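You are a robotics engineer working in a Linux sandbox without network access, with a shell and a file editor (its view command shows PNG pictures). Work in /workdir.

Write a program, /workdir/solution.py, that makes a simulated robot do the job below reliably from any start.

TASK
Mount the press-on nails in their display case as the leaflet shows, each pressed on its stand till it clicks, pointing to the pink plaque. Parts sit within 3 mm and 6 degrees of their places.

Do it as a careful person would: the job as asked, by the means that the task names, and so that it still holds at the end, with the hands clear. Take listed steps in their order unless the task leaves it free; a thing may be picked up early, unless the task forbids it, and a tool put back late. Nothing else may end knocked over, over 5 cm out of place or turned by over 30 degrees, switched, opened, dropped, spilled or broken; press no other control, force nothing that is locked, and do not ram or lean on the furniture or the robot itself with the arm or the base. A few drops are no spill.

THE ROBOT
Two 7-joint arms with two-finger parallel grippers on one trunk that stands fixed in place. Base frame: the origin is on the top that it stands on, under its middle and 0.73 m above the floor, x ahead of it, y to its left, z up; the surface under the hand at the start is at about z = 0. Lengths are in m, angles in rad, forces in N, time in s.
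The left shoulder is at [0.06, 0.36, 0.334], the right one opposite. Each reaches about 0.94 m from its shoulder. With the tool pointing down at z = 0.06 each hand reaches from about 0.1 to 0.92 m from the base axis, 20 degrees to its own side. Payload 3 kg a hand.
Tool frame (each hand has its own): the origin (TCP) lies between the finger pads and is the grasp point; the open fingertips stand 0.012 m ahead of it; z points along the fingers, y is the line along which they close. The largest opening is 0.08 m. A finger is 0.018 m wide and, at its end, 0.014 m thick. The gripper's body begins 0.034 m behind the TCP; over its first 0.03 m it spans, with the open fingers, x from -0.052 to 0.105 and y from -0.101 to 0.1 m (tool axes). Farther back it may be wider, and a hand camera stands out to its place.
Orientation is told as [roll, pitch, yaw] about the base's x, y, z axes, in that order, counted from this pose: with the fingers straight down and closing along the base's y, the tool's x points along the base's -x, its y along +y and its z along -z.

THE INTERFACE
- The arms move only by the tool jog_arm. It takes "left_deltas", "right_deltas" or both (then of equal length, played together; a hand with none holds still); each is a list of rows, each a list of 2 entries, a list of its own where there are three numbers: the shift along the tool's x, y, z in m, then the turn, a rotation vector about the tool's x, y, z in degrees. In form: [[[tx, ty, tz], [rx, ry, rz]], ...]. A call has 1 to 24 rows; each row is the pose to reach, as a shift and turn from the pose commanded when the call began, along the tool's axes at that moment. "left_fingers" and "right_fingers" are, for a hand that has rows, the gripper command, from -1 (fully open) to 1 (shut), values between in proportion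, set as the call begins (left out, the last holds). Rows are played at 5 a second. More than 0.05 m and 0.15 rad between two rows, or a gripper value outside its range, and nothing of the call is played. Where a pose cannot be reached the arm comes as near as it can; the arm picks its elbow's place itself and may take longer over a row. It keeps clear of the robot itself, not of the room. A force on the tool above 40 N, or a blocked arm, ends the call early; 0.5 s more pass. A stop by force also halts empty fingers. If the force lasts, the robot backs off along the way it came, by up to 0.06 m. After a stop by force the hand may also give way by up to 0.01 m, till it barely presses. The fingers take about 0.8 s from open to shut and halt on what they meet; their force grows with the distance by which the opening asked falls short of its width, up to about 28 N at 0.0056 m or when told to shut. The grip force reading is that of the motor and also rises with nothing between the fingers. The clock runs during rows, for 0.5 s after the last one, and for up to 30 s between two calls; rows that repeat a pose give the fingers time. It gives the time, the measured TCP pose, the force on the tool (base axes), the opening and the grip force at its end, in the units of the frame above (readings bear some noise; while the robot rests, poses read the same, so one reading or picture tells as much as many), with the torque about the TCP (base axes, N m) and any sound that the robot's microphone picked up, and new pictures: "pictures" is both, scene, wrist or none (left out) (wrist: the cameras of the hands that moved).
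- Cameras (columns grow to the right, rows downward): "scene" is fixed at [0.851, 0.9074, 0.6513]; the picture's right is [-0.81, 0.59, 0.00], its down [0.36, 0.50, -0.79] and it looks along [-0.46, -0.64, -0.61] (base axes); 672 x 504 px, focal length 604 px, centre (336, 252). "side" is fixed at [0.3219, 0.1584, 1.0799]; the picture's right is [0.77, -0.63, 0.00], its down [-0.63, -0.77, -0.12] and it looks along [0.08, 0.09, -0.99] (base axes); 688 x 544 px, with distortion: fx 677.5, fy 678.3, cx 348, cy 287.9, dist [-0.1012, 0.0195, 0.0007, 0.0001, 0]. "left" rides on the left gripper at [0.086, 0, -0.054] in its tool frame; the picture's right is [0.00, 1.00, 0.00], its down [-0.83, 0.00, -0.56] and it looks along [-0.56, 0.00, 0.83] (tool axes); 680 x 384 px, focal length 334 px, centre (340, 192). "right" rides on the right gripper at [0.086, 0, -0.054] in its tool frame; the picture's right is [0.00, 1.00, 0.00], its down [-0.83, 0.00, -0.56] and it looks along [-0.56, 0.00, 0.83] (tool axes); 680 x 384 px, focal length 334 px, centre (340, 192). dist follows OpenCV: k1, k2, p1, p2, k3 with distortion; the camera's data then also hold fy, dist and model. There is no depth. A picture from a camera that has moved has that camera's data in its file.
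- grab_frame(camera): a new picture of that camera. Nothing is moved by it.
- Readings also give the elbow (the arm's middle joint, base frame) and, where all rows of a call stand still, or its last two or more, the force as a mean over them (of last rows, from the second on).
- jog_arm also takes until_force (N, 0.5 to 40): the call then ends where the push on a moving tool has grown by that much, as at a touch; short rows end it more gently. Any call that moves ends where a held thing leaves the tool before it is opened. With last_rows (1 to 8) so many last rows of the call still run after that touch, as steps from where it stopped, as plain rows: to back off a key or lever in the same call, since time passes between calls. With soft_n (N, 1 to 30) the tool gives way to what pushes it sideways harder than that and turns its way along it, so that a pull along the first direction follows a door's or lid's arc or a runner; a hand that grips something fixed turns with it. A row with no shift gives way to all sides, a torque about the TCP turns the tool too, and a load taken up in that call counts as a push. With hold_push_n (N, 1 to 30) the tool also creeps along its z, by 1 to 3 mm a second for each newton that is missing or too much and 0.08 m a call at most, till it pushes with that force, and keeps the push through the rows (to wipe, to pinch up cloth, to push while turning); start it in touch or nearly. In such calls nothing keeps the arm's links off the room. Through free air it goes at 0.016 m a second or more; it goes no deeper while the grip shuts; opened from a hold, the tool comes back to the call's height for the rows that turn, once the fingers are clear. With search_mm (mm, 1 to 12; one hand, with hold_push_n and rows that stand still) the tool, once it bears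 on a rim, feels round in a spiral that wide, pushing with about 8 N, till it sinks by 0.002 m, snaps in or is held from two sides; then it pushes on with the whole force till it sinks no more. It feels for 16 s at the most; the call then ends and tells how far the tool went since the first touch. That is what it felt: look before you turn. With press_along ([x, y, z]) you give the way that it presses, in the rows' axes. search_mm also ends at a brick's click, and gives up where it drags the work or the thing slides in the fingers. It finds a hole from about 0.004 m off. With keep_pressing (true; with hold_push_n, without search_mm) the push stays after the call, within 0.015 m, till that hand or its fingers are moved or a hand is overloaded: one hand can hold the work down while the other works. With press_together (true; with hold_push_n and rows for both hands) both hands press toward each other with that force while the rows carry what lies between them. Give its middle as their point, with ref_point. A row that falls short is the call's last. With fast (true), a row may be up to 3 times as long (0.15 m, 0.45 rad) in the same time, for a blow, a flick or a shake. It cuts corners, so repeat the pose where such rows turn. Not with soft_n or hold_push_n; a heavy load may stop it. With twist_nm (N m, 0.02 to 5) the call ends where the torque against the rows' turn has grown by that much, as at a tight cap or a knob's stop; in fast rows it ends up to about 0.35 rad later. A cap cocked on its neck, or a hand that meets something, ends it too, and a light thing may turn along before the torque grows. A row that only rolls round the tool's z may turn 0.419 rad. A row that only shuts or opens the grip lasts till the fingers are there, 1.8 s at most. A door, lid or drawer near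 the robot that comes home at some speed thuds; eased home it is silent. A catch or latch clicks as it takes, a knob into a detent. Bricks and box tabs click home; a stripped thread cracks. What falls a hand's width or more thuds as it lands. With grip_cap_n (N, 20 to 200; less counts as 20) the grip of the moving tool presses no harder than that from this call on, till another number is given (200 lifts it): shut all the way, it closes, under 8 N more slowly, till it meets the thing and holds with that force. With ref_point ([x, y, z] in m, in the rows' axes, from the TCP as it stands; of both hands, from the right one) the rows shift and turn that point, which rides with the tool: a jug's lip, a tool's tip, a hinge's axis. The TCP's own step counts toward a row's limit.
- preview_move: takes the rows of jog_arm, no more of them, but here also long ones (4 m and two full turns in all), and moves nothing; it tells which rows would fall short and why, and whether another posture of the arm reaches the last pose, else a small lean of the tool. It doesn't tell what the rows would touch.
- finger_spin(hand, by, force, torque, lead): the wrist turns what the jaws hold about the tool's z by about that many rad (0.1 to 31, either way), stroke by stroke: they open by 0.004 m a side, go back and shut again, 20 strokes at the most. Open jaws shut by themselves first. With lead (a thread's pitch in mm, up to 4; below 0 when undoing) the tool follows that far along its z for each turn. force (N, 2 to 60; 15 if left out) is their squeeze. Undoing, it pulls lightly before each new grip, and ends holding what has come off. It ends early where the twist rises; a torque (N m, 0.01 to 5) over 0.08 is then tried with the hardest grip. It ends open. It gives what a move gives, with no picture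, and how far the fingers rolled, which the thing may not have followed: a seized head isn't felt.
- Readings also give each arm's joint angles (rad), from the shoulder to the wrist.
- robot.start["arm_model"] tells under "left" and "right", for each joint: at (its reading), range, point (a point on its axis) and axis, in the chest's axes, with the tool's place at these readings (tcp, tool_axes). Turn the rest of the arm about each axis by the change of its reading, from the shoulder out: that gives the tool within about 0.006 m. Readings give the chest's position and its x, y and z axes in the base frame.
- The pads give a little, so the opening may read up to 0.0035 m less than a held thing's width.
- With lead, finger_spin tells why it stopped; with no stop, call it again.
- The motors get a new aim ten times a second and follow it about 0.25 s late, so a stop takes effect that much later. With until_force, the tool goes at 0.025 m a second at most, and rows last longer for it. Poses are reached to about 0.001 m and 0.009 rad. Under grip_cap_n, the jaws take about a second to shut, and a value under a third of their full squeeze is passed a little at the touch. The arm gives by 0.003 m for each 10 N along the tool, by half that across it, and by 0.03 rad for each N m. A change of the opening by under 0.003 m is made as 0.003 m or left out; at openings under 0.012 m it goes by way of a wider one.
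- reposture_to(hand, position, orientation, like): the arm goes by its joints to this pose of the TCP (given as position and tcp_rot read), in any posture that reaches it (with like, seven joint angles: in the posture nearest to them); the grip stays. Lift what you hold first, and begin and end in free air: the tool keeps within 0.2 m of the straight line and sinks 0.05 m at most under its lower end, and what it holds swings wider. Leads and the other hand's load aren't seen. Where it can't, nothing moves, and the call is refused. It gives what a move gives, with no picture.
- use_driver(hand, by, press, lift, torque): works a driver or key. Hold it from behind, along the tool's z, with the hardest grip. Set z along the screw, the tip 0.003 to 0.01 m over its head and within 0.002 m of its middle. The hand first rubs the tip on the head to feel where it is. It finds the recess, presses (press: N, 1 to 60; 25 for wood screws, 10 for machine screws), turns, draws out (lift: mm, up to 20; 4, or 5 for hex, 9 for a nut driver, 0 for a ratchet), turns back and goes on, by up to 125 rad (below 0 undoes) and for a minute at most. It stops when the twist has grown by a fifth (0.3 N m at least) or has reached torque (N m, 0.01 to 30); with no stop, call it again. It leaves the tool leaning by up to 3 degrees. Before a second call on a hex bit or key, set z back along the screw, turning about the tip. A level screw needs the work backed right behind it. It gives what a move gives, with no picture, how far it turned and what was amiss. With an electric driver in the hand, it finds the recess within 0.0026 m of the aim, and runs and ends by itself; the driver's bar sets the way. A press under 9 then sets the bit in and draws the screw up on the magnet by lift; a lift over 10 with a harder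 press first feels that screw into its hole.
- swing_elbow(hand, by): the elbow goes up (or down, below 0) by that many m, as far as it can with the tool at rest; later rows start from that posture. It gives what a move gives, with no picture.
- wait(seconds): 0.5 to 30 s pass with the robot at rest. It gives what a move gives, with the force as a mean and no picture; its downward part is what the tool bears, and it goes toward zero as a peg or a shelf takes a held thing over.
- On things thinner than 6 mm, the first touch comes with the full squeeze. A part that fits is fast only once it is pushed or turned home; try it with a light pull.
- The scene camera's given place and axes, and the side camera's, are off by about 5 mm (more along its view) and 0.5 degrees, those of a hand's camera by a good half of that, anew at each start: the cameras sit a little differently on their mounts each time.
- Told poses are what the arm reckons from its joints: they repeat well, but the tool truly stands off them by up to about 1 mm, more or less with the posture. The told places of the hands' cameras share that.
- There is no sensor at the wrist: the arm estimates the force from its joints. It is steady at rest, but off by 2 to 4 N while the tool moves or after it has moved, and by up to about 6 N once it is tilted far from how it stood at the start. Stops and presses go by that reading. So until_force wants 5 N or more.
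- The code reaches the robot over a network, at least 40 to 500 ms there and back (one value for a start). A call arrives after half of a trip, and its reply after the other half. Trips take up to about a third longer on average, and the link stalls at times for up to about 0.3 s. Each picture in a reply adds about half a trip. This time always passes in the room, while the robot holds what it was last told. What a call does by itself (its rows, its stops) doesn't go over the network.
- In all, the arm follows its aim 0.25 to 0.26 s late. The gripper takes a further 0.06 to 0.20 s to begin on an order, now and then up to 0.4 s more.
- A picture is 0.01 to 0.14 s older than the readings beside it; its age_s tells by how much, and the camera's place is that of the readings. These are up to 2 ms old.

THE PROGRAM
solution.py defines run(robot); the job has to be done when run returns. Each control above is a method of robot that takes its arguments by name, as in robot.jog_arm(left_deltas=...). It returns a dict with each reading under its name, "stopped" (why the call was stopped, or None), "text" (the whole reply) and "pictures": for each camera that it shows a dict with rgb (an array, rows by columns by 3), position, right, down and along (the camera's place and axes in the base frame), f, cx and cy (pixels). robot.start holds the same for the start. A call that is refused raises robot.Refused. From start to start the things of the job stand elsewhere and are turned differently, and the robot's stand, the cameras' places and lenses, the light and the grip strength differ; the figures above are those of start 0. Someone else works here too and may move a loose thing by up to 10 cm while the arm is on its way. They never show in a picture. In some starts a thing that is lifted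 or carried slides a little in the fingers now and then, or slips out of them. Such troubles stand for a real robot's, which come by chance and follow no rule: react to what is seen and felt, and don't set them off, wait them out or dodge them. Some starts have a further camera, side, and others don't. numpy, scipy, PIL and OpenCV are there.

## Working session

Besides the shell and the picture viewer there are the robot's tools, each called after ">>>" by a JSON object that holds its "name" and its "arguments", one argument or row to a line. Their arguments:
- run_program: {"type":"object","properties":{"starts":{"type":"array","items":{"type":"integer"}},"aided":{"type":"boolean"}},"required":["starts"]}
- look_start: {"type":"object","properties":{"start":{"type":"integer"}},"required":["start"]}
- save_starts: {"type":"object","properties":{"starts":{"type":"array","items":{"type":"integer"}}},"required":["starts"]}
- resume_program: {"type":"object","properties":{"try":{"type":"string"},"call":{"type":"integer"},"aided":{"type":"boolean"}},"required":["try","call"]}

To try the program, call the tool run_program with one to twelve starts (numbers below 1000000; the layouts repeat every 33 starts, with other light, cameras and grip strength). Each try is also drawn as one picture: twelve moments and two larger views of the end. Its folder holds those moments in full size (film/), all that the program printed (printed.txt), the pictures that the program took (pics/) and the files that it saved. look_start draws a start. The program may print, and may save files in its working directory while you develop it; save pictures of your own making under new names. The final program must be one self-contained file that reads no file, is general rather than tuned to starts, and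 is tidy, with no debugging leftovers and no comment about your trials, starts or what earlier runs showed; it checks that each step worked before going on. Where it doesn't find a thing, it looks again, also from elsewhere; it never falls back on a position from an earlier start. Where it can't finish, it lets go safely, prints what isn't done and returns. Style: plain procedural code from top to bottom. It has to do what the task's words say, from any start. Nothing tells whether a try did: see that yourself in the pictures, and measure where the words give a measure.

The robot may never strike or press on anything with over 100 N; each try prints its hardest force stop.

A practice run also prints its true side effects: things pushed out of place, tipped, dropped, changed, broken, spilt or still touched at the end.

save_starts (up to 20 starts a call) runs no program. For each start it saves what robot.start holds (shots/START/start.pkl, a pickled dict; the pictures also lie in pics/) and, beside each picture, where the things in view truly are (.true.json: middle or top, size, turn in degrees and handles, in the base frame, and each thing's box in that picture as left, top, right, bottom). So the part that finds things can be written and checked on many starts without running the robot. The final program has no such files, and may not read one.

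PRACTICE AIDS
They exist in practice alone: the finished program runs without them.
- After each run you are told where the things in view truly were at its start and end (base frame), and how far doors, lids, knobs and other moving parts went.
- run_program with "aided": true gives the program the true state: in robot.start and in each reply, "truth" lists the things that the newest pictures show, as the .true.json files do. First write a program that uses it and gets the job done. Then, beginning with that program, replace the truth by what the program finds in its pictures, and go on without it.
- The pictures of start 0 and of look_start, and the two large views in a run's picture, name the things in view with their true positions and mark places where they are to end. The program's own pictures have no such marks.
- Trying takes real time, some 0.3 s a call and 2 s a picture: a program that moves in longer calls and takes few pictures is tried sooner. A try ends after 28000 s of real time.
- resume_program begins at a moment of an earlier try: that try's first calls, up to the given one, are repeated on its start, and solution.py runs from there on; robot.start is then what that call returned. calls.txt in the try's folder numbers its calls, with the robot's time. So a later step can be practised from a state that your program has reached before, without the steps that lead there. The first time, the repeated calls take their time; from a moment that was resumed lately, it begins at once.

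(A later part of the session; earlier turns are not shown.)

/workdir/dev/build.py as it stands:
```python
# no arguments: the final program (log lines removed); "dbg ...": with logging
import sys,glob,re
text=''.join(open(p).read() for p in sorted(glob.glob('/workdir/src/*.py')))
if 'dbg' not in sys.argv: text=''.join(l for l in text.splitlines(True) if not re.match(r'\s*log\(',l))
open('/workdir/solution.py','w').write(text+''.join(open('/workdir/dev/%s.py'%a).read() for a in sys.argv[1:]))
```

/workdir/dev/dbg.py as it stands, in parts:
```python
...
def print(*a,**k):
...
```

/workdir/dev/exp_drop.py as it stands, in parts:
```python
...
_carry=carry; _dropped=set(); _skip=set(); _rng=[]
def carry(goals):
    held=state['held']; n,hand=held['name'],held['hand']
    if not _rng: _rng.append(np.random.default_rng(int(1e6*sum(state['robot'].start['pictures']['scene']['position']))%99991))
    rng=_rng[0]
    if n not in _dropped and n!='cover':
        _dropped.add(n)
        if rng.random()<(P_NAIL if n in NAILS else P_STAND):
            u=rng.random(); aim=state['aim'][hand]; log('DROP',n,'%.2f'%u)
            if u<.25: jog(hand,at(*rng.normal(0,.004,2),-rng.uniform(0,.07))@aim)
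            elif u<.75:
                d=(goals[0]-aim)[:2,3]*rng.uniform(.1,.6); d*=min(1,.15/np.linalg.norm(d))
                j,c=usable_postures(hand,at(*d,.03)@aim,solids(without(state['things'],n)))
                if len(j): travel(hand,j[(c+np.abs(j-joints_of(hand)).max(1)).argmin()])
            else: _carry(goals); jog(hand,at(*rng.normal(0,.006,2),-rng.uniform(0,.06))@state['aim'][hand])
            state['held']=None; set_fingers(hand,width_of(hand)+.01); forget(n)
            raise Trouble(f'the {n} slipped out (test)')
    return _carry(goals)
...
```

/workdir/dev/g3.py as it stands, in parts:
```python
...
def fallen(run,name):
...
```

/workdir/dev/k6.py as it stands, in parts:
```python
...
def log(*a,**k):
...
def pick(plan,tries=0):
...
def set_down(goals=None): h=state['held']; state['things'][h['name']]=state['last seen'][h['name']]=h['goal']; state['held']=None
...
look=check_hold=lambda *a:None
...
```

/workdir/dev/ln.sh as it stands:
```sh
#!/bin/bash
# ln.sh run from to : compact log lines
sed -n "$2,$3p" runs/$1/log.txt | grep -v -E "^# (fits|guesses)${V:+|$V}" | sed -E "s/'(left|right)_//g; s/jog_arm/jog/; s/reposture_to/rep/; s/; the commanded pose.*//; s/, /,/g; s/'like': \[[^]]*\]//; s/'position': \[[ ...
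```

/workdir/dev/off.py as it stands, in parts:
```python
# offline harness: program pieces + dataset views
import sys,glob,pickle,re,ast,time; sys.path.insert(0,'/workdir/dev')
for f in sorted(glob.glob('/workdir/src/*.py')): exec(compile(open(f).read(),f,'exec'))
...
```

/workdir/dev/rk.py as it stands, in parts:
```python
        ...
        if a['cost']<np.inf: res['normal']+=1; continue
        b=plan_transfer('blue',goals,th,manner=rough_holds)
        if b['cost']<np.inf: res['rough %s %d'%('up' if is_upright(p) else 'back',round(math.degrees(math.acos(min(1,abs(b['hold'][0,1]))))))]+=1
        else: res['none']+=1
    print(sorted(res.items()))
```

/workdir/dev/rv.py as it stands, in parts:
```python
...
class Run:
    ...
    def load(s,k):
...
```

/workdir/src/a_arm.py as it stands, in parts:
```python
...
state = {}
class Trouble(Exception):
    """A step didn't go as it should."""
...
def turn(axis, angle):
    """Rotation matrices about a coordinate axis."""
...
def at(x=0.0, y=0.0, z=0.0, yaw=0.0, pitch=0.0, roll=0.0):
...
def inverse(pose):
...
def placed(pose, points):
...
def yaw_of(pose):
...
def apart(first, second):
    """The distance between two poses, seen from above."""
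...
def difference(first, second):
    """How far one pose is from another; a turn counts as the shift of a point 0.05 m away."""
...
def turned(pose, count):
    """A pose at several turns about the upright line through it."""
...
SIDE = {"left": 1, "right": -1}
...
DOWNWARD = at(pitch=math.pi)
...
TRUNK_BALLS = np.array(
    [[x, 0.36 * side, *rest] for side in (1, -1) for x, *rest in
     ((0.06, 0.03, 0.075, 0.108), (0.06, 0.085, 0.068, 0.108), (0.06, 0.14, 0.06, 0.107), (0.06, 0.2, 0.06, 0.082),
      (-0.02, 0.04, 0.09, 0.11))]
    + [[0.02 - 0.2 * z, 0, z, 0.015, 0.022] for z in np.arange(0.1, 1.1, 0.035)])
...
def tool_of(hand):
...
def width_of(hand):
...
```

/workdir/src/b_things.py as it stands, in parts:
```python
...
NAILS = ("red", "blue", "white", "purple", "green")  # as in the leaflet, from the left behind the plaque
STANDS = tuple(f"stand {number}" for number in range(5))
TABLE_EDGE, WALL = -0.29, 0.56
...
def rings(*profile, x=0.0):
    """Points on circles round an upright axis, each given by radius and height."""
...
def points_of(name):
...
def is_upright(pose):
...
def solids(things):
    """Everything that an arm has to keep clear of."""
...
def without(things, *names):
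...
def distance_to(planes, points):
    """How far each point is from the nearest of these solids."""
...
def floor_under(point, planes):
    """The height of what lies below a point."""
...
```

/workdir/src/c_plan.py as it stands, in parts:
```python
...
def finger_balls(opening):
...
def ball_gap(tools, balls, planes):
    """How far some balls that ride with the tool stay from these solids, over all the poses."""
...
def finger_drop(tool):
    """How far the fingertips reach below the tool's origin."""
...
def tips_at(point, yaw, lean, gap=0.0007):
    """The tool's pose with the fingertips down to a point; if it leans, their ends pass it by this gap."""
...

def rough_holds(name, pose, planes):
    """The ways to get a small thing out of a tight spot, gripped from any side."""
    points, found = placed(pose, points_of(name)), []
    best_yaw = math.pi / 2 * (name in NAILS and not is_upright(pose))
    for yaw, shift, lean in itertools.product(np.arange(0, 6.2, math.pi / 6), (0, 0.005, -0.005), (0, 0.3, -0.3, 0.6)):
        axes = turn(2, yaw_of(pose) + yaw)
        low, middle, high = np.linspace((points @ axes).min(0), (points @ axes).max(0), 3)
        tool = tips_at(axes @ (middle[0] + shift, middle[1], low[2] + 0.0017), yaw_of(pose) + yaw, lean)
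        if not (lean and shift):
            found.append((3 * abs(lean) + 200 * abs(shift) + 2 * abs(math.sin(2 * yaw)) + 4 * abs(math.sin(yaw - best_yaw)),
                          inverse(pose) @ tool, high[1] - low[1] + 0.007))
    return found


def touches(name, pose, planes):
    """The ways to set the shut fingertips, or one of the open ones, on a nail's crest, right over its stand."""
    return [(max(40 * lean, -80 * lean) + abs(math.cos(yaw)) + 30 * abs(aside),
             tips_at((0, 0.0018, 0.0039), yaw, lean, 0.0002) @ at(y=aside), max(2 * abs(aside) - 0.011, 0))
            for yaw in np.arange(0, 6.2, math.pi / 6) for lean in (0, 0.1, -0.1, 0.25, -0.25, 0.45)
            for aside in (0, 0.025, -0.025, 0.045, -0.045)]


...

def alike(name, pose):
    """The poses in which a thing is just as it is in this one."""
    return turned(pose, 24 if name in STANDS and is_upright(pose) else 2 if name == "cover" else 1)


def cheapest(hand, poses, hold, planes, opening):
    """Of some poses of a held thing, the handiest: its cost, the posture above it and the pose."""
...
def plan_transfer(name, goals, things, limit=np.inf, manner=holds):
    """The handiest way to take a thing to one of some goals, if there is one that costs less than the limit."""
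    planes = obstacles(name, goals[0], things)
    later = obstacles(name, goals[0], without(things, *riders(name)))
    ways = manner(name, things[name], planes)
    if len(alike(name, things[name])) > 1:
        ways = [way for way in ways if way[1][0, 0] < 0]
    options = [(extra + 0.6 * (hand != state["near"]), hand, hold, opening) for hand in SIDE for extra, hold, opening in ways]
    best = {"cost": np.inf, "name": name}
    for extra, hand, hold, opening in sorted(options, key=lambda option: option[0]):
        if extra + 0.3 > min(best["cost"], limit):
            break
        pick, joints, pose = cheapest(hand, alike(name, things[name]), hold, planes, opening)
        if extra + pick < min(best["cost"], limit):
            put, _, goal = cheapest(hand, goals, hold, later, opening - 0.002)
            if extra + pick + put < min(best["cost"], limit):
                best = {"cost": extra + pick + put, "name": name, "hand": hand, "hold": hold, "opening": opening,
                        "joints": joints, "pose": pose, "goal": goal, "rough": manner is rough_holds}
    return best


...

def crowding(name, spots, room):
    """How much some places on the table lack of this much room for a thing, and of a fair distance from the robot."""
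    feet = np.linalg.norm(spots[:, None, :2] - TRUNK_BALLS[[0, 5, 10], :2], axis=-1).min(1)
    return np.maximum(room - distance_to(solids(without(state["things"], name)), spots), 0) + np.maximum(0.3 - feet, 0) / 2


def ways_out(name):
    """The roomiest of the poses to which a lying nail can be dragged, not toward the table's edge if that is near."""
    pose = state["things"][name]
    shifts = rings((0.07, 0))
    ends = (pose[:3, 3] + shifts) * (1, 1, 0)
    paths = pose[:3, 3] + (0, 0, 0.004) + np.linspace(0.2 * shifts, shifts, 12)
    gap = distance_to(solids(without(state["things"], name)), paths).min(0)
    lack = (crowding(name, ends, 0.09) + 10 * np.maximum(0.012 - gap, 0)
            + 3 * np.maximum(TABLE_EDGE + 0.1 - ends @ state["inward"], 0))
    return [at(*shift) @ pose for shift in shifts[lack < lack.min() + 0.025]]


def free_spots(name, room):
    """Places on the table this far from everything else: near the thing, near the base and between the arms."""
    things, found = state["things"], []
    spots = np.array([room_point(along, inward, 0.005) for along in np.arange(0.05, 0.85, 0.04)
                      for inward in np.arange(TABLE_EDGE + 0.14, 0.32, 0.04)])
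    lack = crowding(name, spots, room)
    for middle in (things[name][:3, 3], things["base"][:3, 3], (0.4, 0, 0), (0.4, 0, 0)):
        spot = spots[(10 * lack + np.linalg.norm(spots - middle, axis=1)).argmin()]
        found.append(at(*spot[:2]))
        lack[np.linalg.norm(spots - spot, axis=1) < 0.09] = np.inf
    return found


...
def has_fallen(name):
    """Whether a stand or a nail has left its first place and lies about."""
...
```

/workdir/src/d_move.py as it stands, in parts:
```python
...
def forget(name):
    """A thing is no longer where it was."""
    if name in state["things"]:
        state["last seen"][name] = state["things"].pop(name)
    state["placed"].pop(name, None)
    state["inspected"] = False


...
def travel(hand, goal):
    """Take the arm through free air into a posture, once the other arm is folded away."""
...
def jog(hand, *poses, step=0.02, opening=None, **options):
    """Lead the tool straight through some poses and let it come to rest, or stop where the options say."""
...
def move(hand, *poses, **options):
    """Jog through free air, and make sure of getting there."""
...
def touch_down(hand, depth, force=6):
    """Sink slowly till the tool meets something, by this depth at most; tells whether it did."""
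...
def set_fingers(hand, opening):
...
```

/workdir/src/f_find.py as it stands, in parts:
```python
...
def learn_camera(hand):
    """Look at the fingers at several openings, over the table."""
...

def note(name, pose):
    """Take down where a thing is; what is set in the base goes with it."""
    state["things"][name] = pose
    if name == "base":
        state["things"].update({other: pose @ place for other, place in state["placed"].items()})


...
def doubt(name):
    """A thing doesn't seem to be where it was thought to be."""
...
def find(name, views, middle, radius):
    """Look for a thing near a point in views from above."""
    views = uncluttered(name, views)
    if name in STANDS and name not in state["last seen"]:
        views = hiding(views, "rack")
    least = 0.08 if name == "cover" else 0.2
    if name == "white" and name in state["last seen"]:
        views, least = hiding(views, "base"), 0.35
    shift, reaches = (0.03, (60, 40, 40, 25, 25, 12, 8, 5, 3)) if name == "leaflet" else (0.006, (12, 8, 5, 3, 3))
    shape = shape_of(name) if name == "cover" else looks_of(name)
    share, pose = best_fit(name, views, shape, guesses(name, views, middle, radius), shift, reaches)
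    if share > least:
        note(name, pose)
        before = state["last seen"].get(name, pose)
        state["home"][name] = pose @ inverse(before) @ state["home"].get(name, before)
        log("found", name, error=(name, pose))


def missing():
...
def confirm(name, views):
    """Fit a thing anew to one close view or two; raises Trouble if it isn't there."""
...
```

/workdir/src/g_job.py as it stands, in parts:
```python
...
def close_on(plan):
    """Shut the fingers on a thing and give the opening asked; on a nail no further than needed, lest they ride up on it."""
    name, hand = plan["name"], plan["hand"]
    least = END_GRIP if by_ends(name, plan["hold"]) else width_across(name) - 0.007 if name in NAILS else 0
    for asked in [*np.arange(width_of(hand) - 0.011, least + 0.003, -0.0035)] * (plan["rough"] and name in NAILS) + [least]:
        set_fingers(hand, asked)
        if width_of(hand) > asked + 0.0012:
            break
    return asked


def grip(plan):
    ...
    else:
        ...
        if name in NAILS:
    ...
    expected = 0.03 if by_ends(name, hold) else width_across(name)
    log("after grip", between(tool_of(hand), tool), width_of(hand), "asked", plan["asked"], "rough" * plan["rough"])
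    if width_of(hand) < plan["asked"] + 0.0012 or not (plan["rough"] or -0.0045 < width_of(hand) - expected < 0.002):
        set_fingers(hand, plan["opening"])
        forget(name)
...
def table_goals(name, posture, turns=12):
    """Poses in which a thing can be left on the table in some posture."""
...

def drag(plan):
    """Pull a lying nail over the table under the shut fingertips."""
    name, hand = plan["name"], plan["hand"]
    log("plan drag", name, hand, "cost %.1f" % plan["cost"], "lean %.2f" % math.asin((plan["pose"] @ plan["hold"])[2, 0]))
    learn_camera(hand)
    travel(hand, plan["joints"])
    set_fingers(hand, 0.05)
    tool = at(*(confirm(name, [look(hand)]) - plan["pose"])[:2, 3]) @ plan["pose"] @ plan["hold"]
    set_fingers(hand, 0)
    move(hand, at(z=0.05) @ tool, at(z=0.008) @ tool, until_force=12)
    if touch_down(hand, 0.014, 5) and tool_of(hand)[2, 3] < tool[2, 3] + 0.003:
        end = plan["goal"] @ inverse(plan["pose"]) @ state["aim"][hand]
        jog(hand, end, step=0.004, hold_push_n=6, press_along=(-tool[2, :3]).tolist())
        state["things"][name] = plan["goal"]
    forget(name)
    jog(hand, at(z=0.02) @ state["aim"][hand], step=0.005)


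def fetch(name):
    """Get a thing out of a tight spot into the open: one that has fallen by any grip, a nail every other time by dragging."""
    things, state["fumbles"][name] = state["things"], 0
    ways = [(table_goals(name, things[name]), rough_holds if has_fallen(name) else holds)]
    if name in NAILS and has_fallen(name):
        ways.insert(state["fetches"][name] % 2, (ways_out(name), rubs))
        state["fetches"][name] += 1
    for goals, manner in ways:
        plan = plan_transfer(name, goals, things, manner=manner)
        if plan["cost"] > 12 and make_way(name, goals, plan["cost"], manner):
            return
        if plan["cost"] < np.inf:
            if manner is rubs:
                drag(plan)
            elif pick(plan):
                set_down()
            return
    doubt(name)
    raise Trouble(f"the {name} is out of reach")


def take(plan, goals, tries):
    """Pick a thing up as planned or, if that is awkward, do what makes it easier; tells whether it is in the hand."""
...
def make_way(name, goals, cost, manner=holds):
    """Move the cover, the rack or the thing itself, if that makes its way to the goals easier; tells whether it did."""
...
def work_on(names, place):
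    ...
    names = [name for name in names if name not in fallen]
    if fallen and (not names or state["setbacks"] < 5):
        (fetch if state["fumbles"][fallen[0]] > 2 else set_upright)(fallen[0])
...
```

```bash
cd /workdir && for s in 434 441 442 446; do echo == $s; grep -i -h "force stop\|hardest" runs/047_start$s/*.txt | head -2 | cut -c1-200; for n in $(grep -n "passed its limit" runs/047_start$s/log.txt | cut -d: -f1 | head -3); do grep -n "^# plan" runs/047_start$s/log.txt | awk -F: -v n=$n '$1<n' | tail -1; W=200 dev/ln.sh 047_start$s $((n-1)) $((n+1)); done; done
```

```text
== 434
780:# plan drag purple right cost 16.6 lean -0.30
414 jog r {(11,[[0.0041,0.0,0.0134]),uf: 5} [0.1097,0.222,0.0177] [-0.002,-0.295,1.178] F [-1.0,-1.0,0.8] w 0.0 ["F 
415 jog r {(19,[[0.0531,0.0426,-0.0162]),'hold_push_n': 6,'press_along': [0.296,-0.0,0.955]} [0.1084,0.2209,0.0169] [-0.003,-0.293,1.18] F [-0.5,-1.9,-0.7] w 0.0 ['F passed its limit at 40 N (the read
416 jog r {(6,[[-0.0058,-0.0001,-0.0191])} [0.1084,0.2209,0.0371] [-0.002,-0.295,1.18] F [1.1,-0.5,-0.7] w 0.0
1205:# plan green right cost 6.5 lean -0.00
# before grip [-0.0 -0.1 -0.3 -0.0 -0.2 0.1]
659 jog r {(2,[[0.0,0.0,0.0]),fingers': 0.36} [0.0915,0.1549,0.0229] [0.0,0.003,0.616] F [-0.8,-1.9,1.1] w 0.0239 ['F passed its limit at 40 N (the readings are from after the stop)
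# after grip [-0.2 0.1 -0.1 -0.0 -0.2 0.1] 0.0239 asked 0.0256 rough
== 441
313:# plan stand 4 left cost 3.7 lean 0.75
# before grip [0.4 -0.1 0.1 -0.1 -0.1 -0.1]
171 jog l {(2,[[0.0,0.0,0.0]),fingers': 1.0} [0.2298,0.4296,0.0258] [-0.002,0.751,0.522] F [-1.7,-0.7,0.9] w 0.0112 ['F passed its limit at 40 N (the readings are from after the stop)
# after grip [-0.3 -0.1 2.0 -0.1 -0.1 -0.1] 0.0112 asked 0 
1316:# plan green right cost 4.8 lean -0.00
# confirm green 0.68 moved [-0.3 0.1 0.0 0.0 0.0 1.1] | err -0.5 0.1 0.5 yaw -1 tilt 180 T 180
702 jog r {(5,[[0.0002,0.0002,0.07]),uf: 12} [0.2786,0.1224,0.0448] [0.0,0.0,1.428] F [0.3,0.6,0.1] w 0.027 ['F passed its limit at 40 N (the readings are from after the stop)
703 picture 195 right
== 442
475:# plan blue left cost 4.0 lean 0.15
278 jog r {(20,[[0.0,0.0,0.028]),uf: 6} [0.2971,-0.0,0.0327] [-0.002,-0.002,-0.004] F [0.1,1.1,1.0] w 0.0277
279 jog r {(22,[[0.0,0.0,0.03]),uf: 6} [0.2971,0.0003,0.0122] [-0.002,-0.002,-0.004] F [-0.5,-0.3,-0.8] w 0.0277 ['F passed its limit at 40 N (the readings are from after the stop)
280 jog r {(2,[[0.0,0.0,0.0]),fingers': 0.108} [0.2971,0.0003,0.0122] [-0.002,-0.002,-0.004] F [-0.5,-0.2,-0.8] w 0.0356
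== 446
448:# plan white right cost 1.4 lean -0.00
# press [0.0 -0.5 0.5 0.2 -0.2 -0.1] [-0.5,0.0,15.6] False
261 jog l {(2,[[-0.0003,-0.0004,0.0022])} [0.4324,0.3189,0.0732] [0.002,0.005,-2.292] F [1.5,0.6,-1.6] w 0.0 ['heard: snap','F passed its limit at 40 N (the readings are from after the stop)
# press [0.2 -0.6 -0.1 0.3 -0.3 -0.1] [1.5,0.6,-1.6] True
```

```bash
cd /workdir && W=170 dev/ln.sh 047_start446 622 640; ls runs/047_start446 | head; grep -i green runs/047_start446/printed.txt | head -5 | cut -c1-200
```

```text
320 jog r {(2,[[0.0,0.0,0.0]),fingers': 0.832} [0.1193,0.1503,0.0304] [0.0,-0.002,2.457] F [-0.2,-0.1,1.1] w 0.0114
# after grip [-0.4 0.1 -0.5 -0.0 0.1 0.1] 0.0114 asked 0.0067 
321 jog r {(4,[[0.0,0.0,-0.012])} [0.1194,0.1503,0.043] [-0.002,-0.002,2.457] F [-0.7,-1.1,0.1] w 0.0114
322 jog r {(5,[[0.0002,0.0,-0.078])} [0.119,0.1503,0.1206] [0.0,-0.002,2.457] F [0.3,-1.5,0.4] w 0.0112
# DROP green 0.82
# carry cost 0.8
323 rep r {} [0.3179,0.2132,0.16] [-0.012,-0.044,1.984] F [-1.9,-2.2,-0.2] w 0.0112
324 rep r {} [0.3741,0.3689,0.1483] [-0.002,-0.002,0.854] F [-0.6,-1.1,-1.0] w 0.0112
325 jog r {(2,[[-0.003,0.0072,0.0006])} [0.3709,0.3758,0.1472] [-0.002,-0.002,0.855] F [-1.1,-1.8,0.8] w 0.0112
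326 jog r {(2,[[0.0,0.0,0.0]),fingers': 0.47} [0.371,0.3758,0.1473] [-0.002,-0.002,0.855] F [-1.1,-1.8,0.8] w 0.0213
# TROUBLE green nail the green slipped out (test)
327 jog l {(2,[[0.0,0.0,0.0]),fingers': -1.0} [0.1927,0.8378,0.2891] [-0.004,0.003,0.503] F [-0.4,-0.4,-1.5] w 0.0799 ['heard: thud']
328 rep r {} [0.285,-0.0417,0.2565] [-0.167,0.347,1.295] F [0.0,-1.1,1.2] w 0.0213
329 rep r {} [0.3243,-0.32,0.3305] [0.007,0.002,0.751] F [-1.6,-1.7,-0.4] w 0.0213
330 rep l {} [0.4494,0.4397,0.2072] [-0.002,0.588,0.522] F [0.2,0.9,-0.9] w 0.0799
331 picture 73 left
332 rep l {} [0.3641,0.3547,0.2075] [-0.003,0.586,0.522] F [-0.7,0.4,-1.9] w 0.0799
333 picture 74 left
calls.txt
film
film.png
log.txt
pics
printed.txt
solution.py
views.pkl
Not done: green nail, cover
```

```bash
cd /workdir && cat > /tmp/e1.py <<'E'
import sys; sys.path.insert(0,'/workdir/dev'); from ed import *
cut(C,'def rough_holds','def touches','''def span(name, pose, yaw, planes):
    """The box round a lying thing along some yaw: its least corner, at the height for the fingertips, its middle and its far corner."""
    points = placed(pose, points_of(name)) @ turn(2, yaw)
    low, middle, high = np.linspace(points.min(0), points.max(0), 3)
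    low[2] = max(low[2], floor_under(pose[:3, 3] + (0, 0, 0.003), planes)) + 0.0017
    return low, middle, high


def rough_holds(name, pose, planes):
    """The ways to get a small thing out of a tight spot, gripped from any side; a lying stand also by its foot."""
    best_yaw, found = math.pi / 2 * (name in NAILS and not is_upright(pose)), []
    for yaw in np.arange(0, 6.2, math.pi / 6):
        axes = turn(2, yaw_of(pose) + yaw)
        low, middle, high = span(name, pose, yaw_of(pose) + yaw, planes)
        cost = 2 * abs(math.sin(2 * yaw)) + 4 * abs(math.sin(yaw - best_yaw))
        grips = [(1, middle[0] + shift, 0) for shift in (0.005, -0.005)]
        for along in [middle[0]] + [placed(pose, (0, 0, 0.003)) @ axes[:, 0]] * (name in STANDS and cost < 3.9):
            grips += [(3 * abs(lean) + 50 * abs(along - middle[0]), along, lean) for lean in (0, 0.3, -0.3, 0.6)]
        for extra, along, lean in grips:
            tool = tips_at(axes @ (along, middle[1], low[2]), yaw_of(pose) + yaw, lean)
            found.append((cost + extra, inverse(pose) @ tool, high[1] - low[1] + 0.007))
    return found


''')
sub(C,'def alike(','''def shoves(name, pose, planes):
    """The ways to set the shut fingertips behind a lying thing so as to push it, each with the goal that it leads to."""
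    found = []
    for way in yaw_of(pose) + np.arange(0, 6.2, math.pi / 12):
        axes, (low, middle, _) = turn(2, way), span(name, pose, way, planes)
        path = [at(*length * axes[:, 0]) for length in np.linspace(0, 0.075, 9)]
        lack = crowding(name, (path[-1] @ pose)[None, :3, 3] * (1, 1, 0), 0.09)[0]
        for quarter, lean, aside in itertools.product(range(4), (0, 0.3, 0.6), (0, 0.004, -0.004)):
            yaw, behind = way + quarter * math.pi / 2, 0.013 + 0.004 * (quarter % 2)
            tool = at(*axes @ (low[0] - behind, middle[1] + aside, 0), yaw, lean) @ DOWNWARD @ at(z=-0.01)
            tool[2, 3] = low[2] + finger_drop(tool)
            if ball_gap([step @ tool for step in path], finger_balls(0), planes) > 0.001:
                found.append((60 * lack + 3 * lean + 200 * abs(aside), inverse(pose) @ tool, 0, path[-1] @ pose))
    return found


def alike(''')
sub(C,'''    options = [(extra + 0.6 * (hand != state["near"]), hand, hold, opening) for hand in SIDE for extra, hold, opening in ways]
''','''    options = [(extra + 0.6 * (hand != state["near"]), hand, *way) for hand in SIDE for extra, *way in ways]
''')
sub(C,'for extra, hand, hold, opening in sorted(options','for extra, hand, hold, opening, *own_goals in sorted(options')
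sub(C,'put, _, goal = cheapest(hand, goals, hold','put, _, goal = cheapest(hand, own_goals or goals, hold')
sub(C,'"rough": manner is rough_holds}','"manner": manner}')
cut(C,'def crowding','def free_spots','''def crowding(name, spots, room):
    """How much some places lack of this much room for a thing, and of a fair distance from the robot and the table's edge."""
    feet = np.linalg.norm(spots[:, None, :2] - TRUNK_BALLS[[0, 5, 10], :2], axis=-1).min(1)
    return (np.maximum(room - distance_to(solids(without(state["things"], name)), spots), 0) + np.maximum(0.3 - feet, 0) / 2
            + 3 * np.maximum(TABLE_EDGE + 0.1 - spots @ state["inward"], 0))


def ways_out(name):
    """The roomiest of the poses to which a lying nail can be dragged."""
    pose, shifts = state["things"][name], rings((0.07, 0))
    paths = pose[:3, 3] + (0, 0, 0.004) + np.linspace(0.2 * shifts, shifts, 12)
    gap = distance_to(solids(without(state["things"], name)), paths).min(0)
    lack = crowding(name, paths[-1] * (1, 1, 0), 0.09) + 10 * np.maximum(0.012 - gap, 0)
    return [at(*shift) @ pose for shift in shifts[lack < lack.min() + 0.025]]


''')
sub(G,'''    for asked in [*np.arange(width_of(hand) - 0.011, least + 0.003, -0.0035)] * (plan["rough"] and name in NAILS) + [least]:
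''','''    stepwise = name in NAILS and plan["manner"] is rough_holds
    for asked in [*np.arange(width_of(hand) - 0.011, least + 0.003, -0.0035)] * stepwise + [least]:
''')
sub(G,'"rough" * plan["rough"])','plan["manner"].__name__)')
sub(G,'or not (plan["rough"] or -0.0045 < width_of(hand) - expected < 0.002):','or plan["manner"] is holds and not -0.0045 < width_of(hand) - expected < 0.002:')
cut(G,'def drag','def take','''def drag(plan):
    """Move a lying thing along with the shut fingertips, set on it or behind it."""
    name, hand = plan["name"], plan["hand"]
    log("plan", plan["manner"].__name__, name, hand, "cost %.1f" % plan["cost"], "lean %.2f" % math.asin((plan["pose"] @ plan["hold"])[2, 0]))
    learn_camera(hand)
    travel(hand, plan["joints"])
    set_fingers(hand, 0.05)
    tool = at(*(confirm(name, [look(hand)]) - plan["pose"])[:2, 3]) @ plan["pose"] @ plan["hold"]
    shift = plan["goal"] @ inverse(plan["pose"])
    forget(name)
    set_fingers(hand, 0)
    move(hand, at(z=0.05) @ tool, at(z=0.008) @ tool, until_force=12)
    if plan["manner"] is shoves:
        move(hand, tool, step=0.002, until_force=6)
        jog(hand, shift @ tool, step=0.004, until_force=6)
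    elif touch_down(hand, 0.014, 5) and tool_of(hand)[2, 3] < tool[2, 3] + 0.003:
        jog(hand, shift @ state["aim"][hand], step=0.004, hold_push_n=6, press_along=(-tool[2, :3]).tolist())
    state["last seen"][name] = at(*(tool_of(hand) - tool)[:2, 3]) @ plan["pose"]
    jog(hand, at(z=0.02) @ state["aim"][hand], step=0.005)


def fetch(name):
    """Get a thing out of a tight spot into the open; one that has fallen is dragged, pushed or gripped anyhow, by turns."""
    things, state["fumbles"][name] = state["things"], 0
    if not has_fallen(name):
        manners = [holds]
    elif name in STANDS:
        manners = [rough_holds] if is_upright(things[name]) else [rough_holds, shoves]
    else:
        manners = [rubs, rough_holds, shoves] if things[name][2, 3] < 0.008 else [shoves, rough_holds]
    state["fetches"][name] += 1
    for manner in np.roll(manners, 1 - state["fetches"][name]):
        goals = ways_out(name) if manner is rubs else table_goals(name, things[name])
        plan = plan_transfer(name, goals, things, manner=manner)
        if plan["cost"] > 12 and make_way(name, goals, plan["cost"], manner):
            return
        if plan["cost"] < np.inf:
            if manner in (rubs, shoves):
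                drag(plan)
            elif pick(plan):
                set_down()
            return
    doubt(name)
    raise Trouble(f"the {name} is out of reach")


''')
sub(G,'''if fallen and (not names or state["setbacks"] < 5):''','''if fallen and (not names or state["setbacks"] < 5 or things[fallen[0]][2, 3] > 0.023):''')
sub(D,'''    """A thing is no longer where it was."""
    if name in state["things"]:
        state["last seen"][name] = state["things"].pop(name)
''','''    """A thing is no longer where it was; if it lay on the rack, that may have been moved with it."""
    things = state["things"]
    if name in things:
        pose = state["last seen"][name] = things.pop(name)
        if "rack" in things and apart(pose, things["rack"]) < 0.11 and pose[2, 3] < 0.024:
            forget("rack")
''')
sub(F,'''        note(name, pose)
        before = state["last seen"].get(name, pose)
''','''        before = state["last seen"].get(name, pose)
        if name in ("rack", "cover"):
            pose = min(turned(pose, 2), key=lambda same: difference(same, before))
        note(name, pose)
''')
E
python3 /tmp/e1.py && grep -n '"rough"' src/*.py dev/k6.py dev/k7.py | head
cd dev && python3 - <<'E'
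s=open('rk.py').read()
s=s.replace("        b=plan_transfer","        t=time.time(); c=plan_transfer('blue',goals,th,manner=shoves); res['shove']+=c['cost']<np.inf; res['t']=round(max(res['t'],time.time()-t),1)\n        b=plan_transfer").replace("else: res['none']+=1","else: res['none %s'%(c['cost']<np.inf)]+=1")
open('rk.py','w').write(s)
E
time python3 rk.py 047_start430 047_start434 | cut -c1-250
```

```text
047_start430 [([0.039, 0.048], 2), ([-0.022, -0.042], 1), ([-0.001, 0.051], -179), ([0.021, -0.039], -179), ([-0.04, 0.051], 179)]
[('none True', 1), ('normal', 15), ('rough back 0', 4), ('rough back 30', 7), ('rough back 60', 3), ('rough back 90', 9), ('rough up 60', 1), ('shove', np.int64(20)), ('t', 0.4)]
047_start434 [([0.039, 0.049], -3), ([-0.022, -0.042], 1), ([-0.001, 0.052], -178), ([0.021, -0.039], 180), ([-0.041, 0.051], 180)]
[('none False', 1), ('normal', 18), ('rough back 0', 3), ('rough back 30', 5), ('rough back 60', 2), ('rough back 90', 8), ('rough up 60', 3), ('shove', np.int64(9)), ('t', 0.3)]
real	0m26.638s
user	0m26.054s
sys	0m0.099s
```

```bash
cd /workdir && python3 - <<'E'
import sys; sys.path.insert(0,'/workdir/dev'); from ed import *
sub(C,"(name in STANDS and cost < 3.9)","(name in STANDS and abs(math.sin(yaw)) < 0.6)")
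E
cd dev && cat > sk.py <<'E'
from rv import *
for name,k,n in (('047_start435',25,'stand 1'),('047_start448',58,'stand 4')):
    r=Run(name); x=r.load(k); state.update({q:x[q] for q in ('free ribs','home','last seen')}); th=state['things']
    for m in (holds,rough_holds,shoves):
        p=plan_transfer(n,table_goals(n,th[n]),th,manner=m)
        print(name,m.__name__,'%.1f'%p['cost'],*([p['hand'],np.round(p['hold'][:3,3],4),np.round(p['hold'][:3,1],2),'open %.3f'%p['opening'],'z %.3f'%(p['pose']@p['hold'])[2,3],np.round((inverse(th['base'])@p['goal'])[:2,3],3)] if p['cost']<np.inf else []))
E
python3 sk.py
```

```text
047_start435 holds inf
047_start435 rough_holds 4.2 left [-0.01  0.    0.  ] [-0.   -1.   -0.04] open 0.029 z 0.037 [-0.25  0.07]
047_start435 shoves 4.3 right [-0.01  0.02  0.05] [ 0.11  0.88 -0.45] open 0.000 z 0.034 [-0.04  0.08]
047_start448 holds inf
047_start448 rough_holds 2.3 left [-0. -0.  0.] [-0.   -0.97  0.26] open 0.031 z 0.035 [0.33 0.06]
047_start448 shoves inf
```

```bash
cd /workdir && python3 - <<'E'
s=open('dev/exp_drop.py').read()
i=s.index("            if u<.25:"); j=s.index("            state['held']=None")
s=s[:i]+'''            if u<.55 and n in NAILS:
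                d=(state['things']['rack']-aim)[:2,3]*rng.uniform(0,.5)+rng.normal(0,.008,2); jog(hand,at(*d,-rng.uniform(.03,.07))@aim)
            else: _carry(goals); jog(hand,at(*rng.normal(0,.006,2),-rng.uniform(.03,.065))@state['aim'][hand])
'''+s[j:]
s=s.replace('.4,.15','.7,.25').replace('>22','>30').replace('>6)','>8)')
open('dev/exp_drop2.py','w').write(s)
E
python3 dev/build.py dbg exp_drop2
```

```text
(no output)
```

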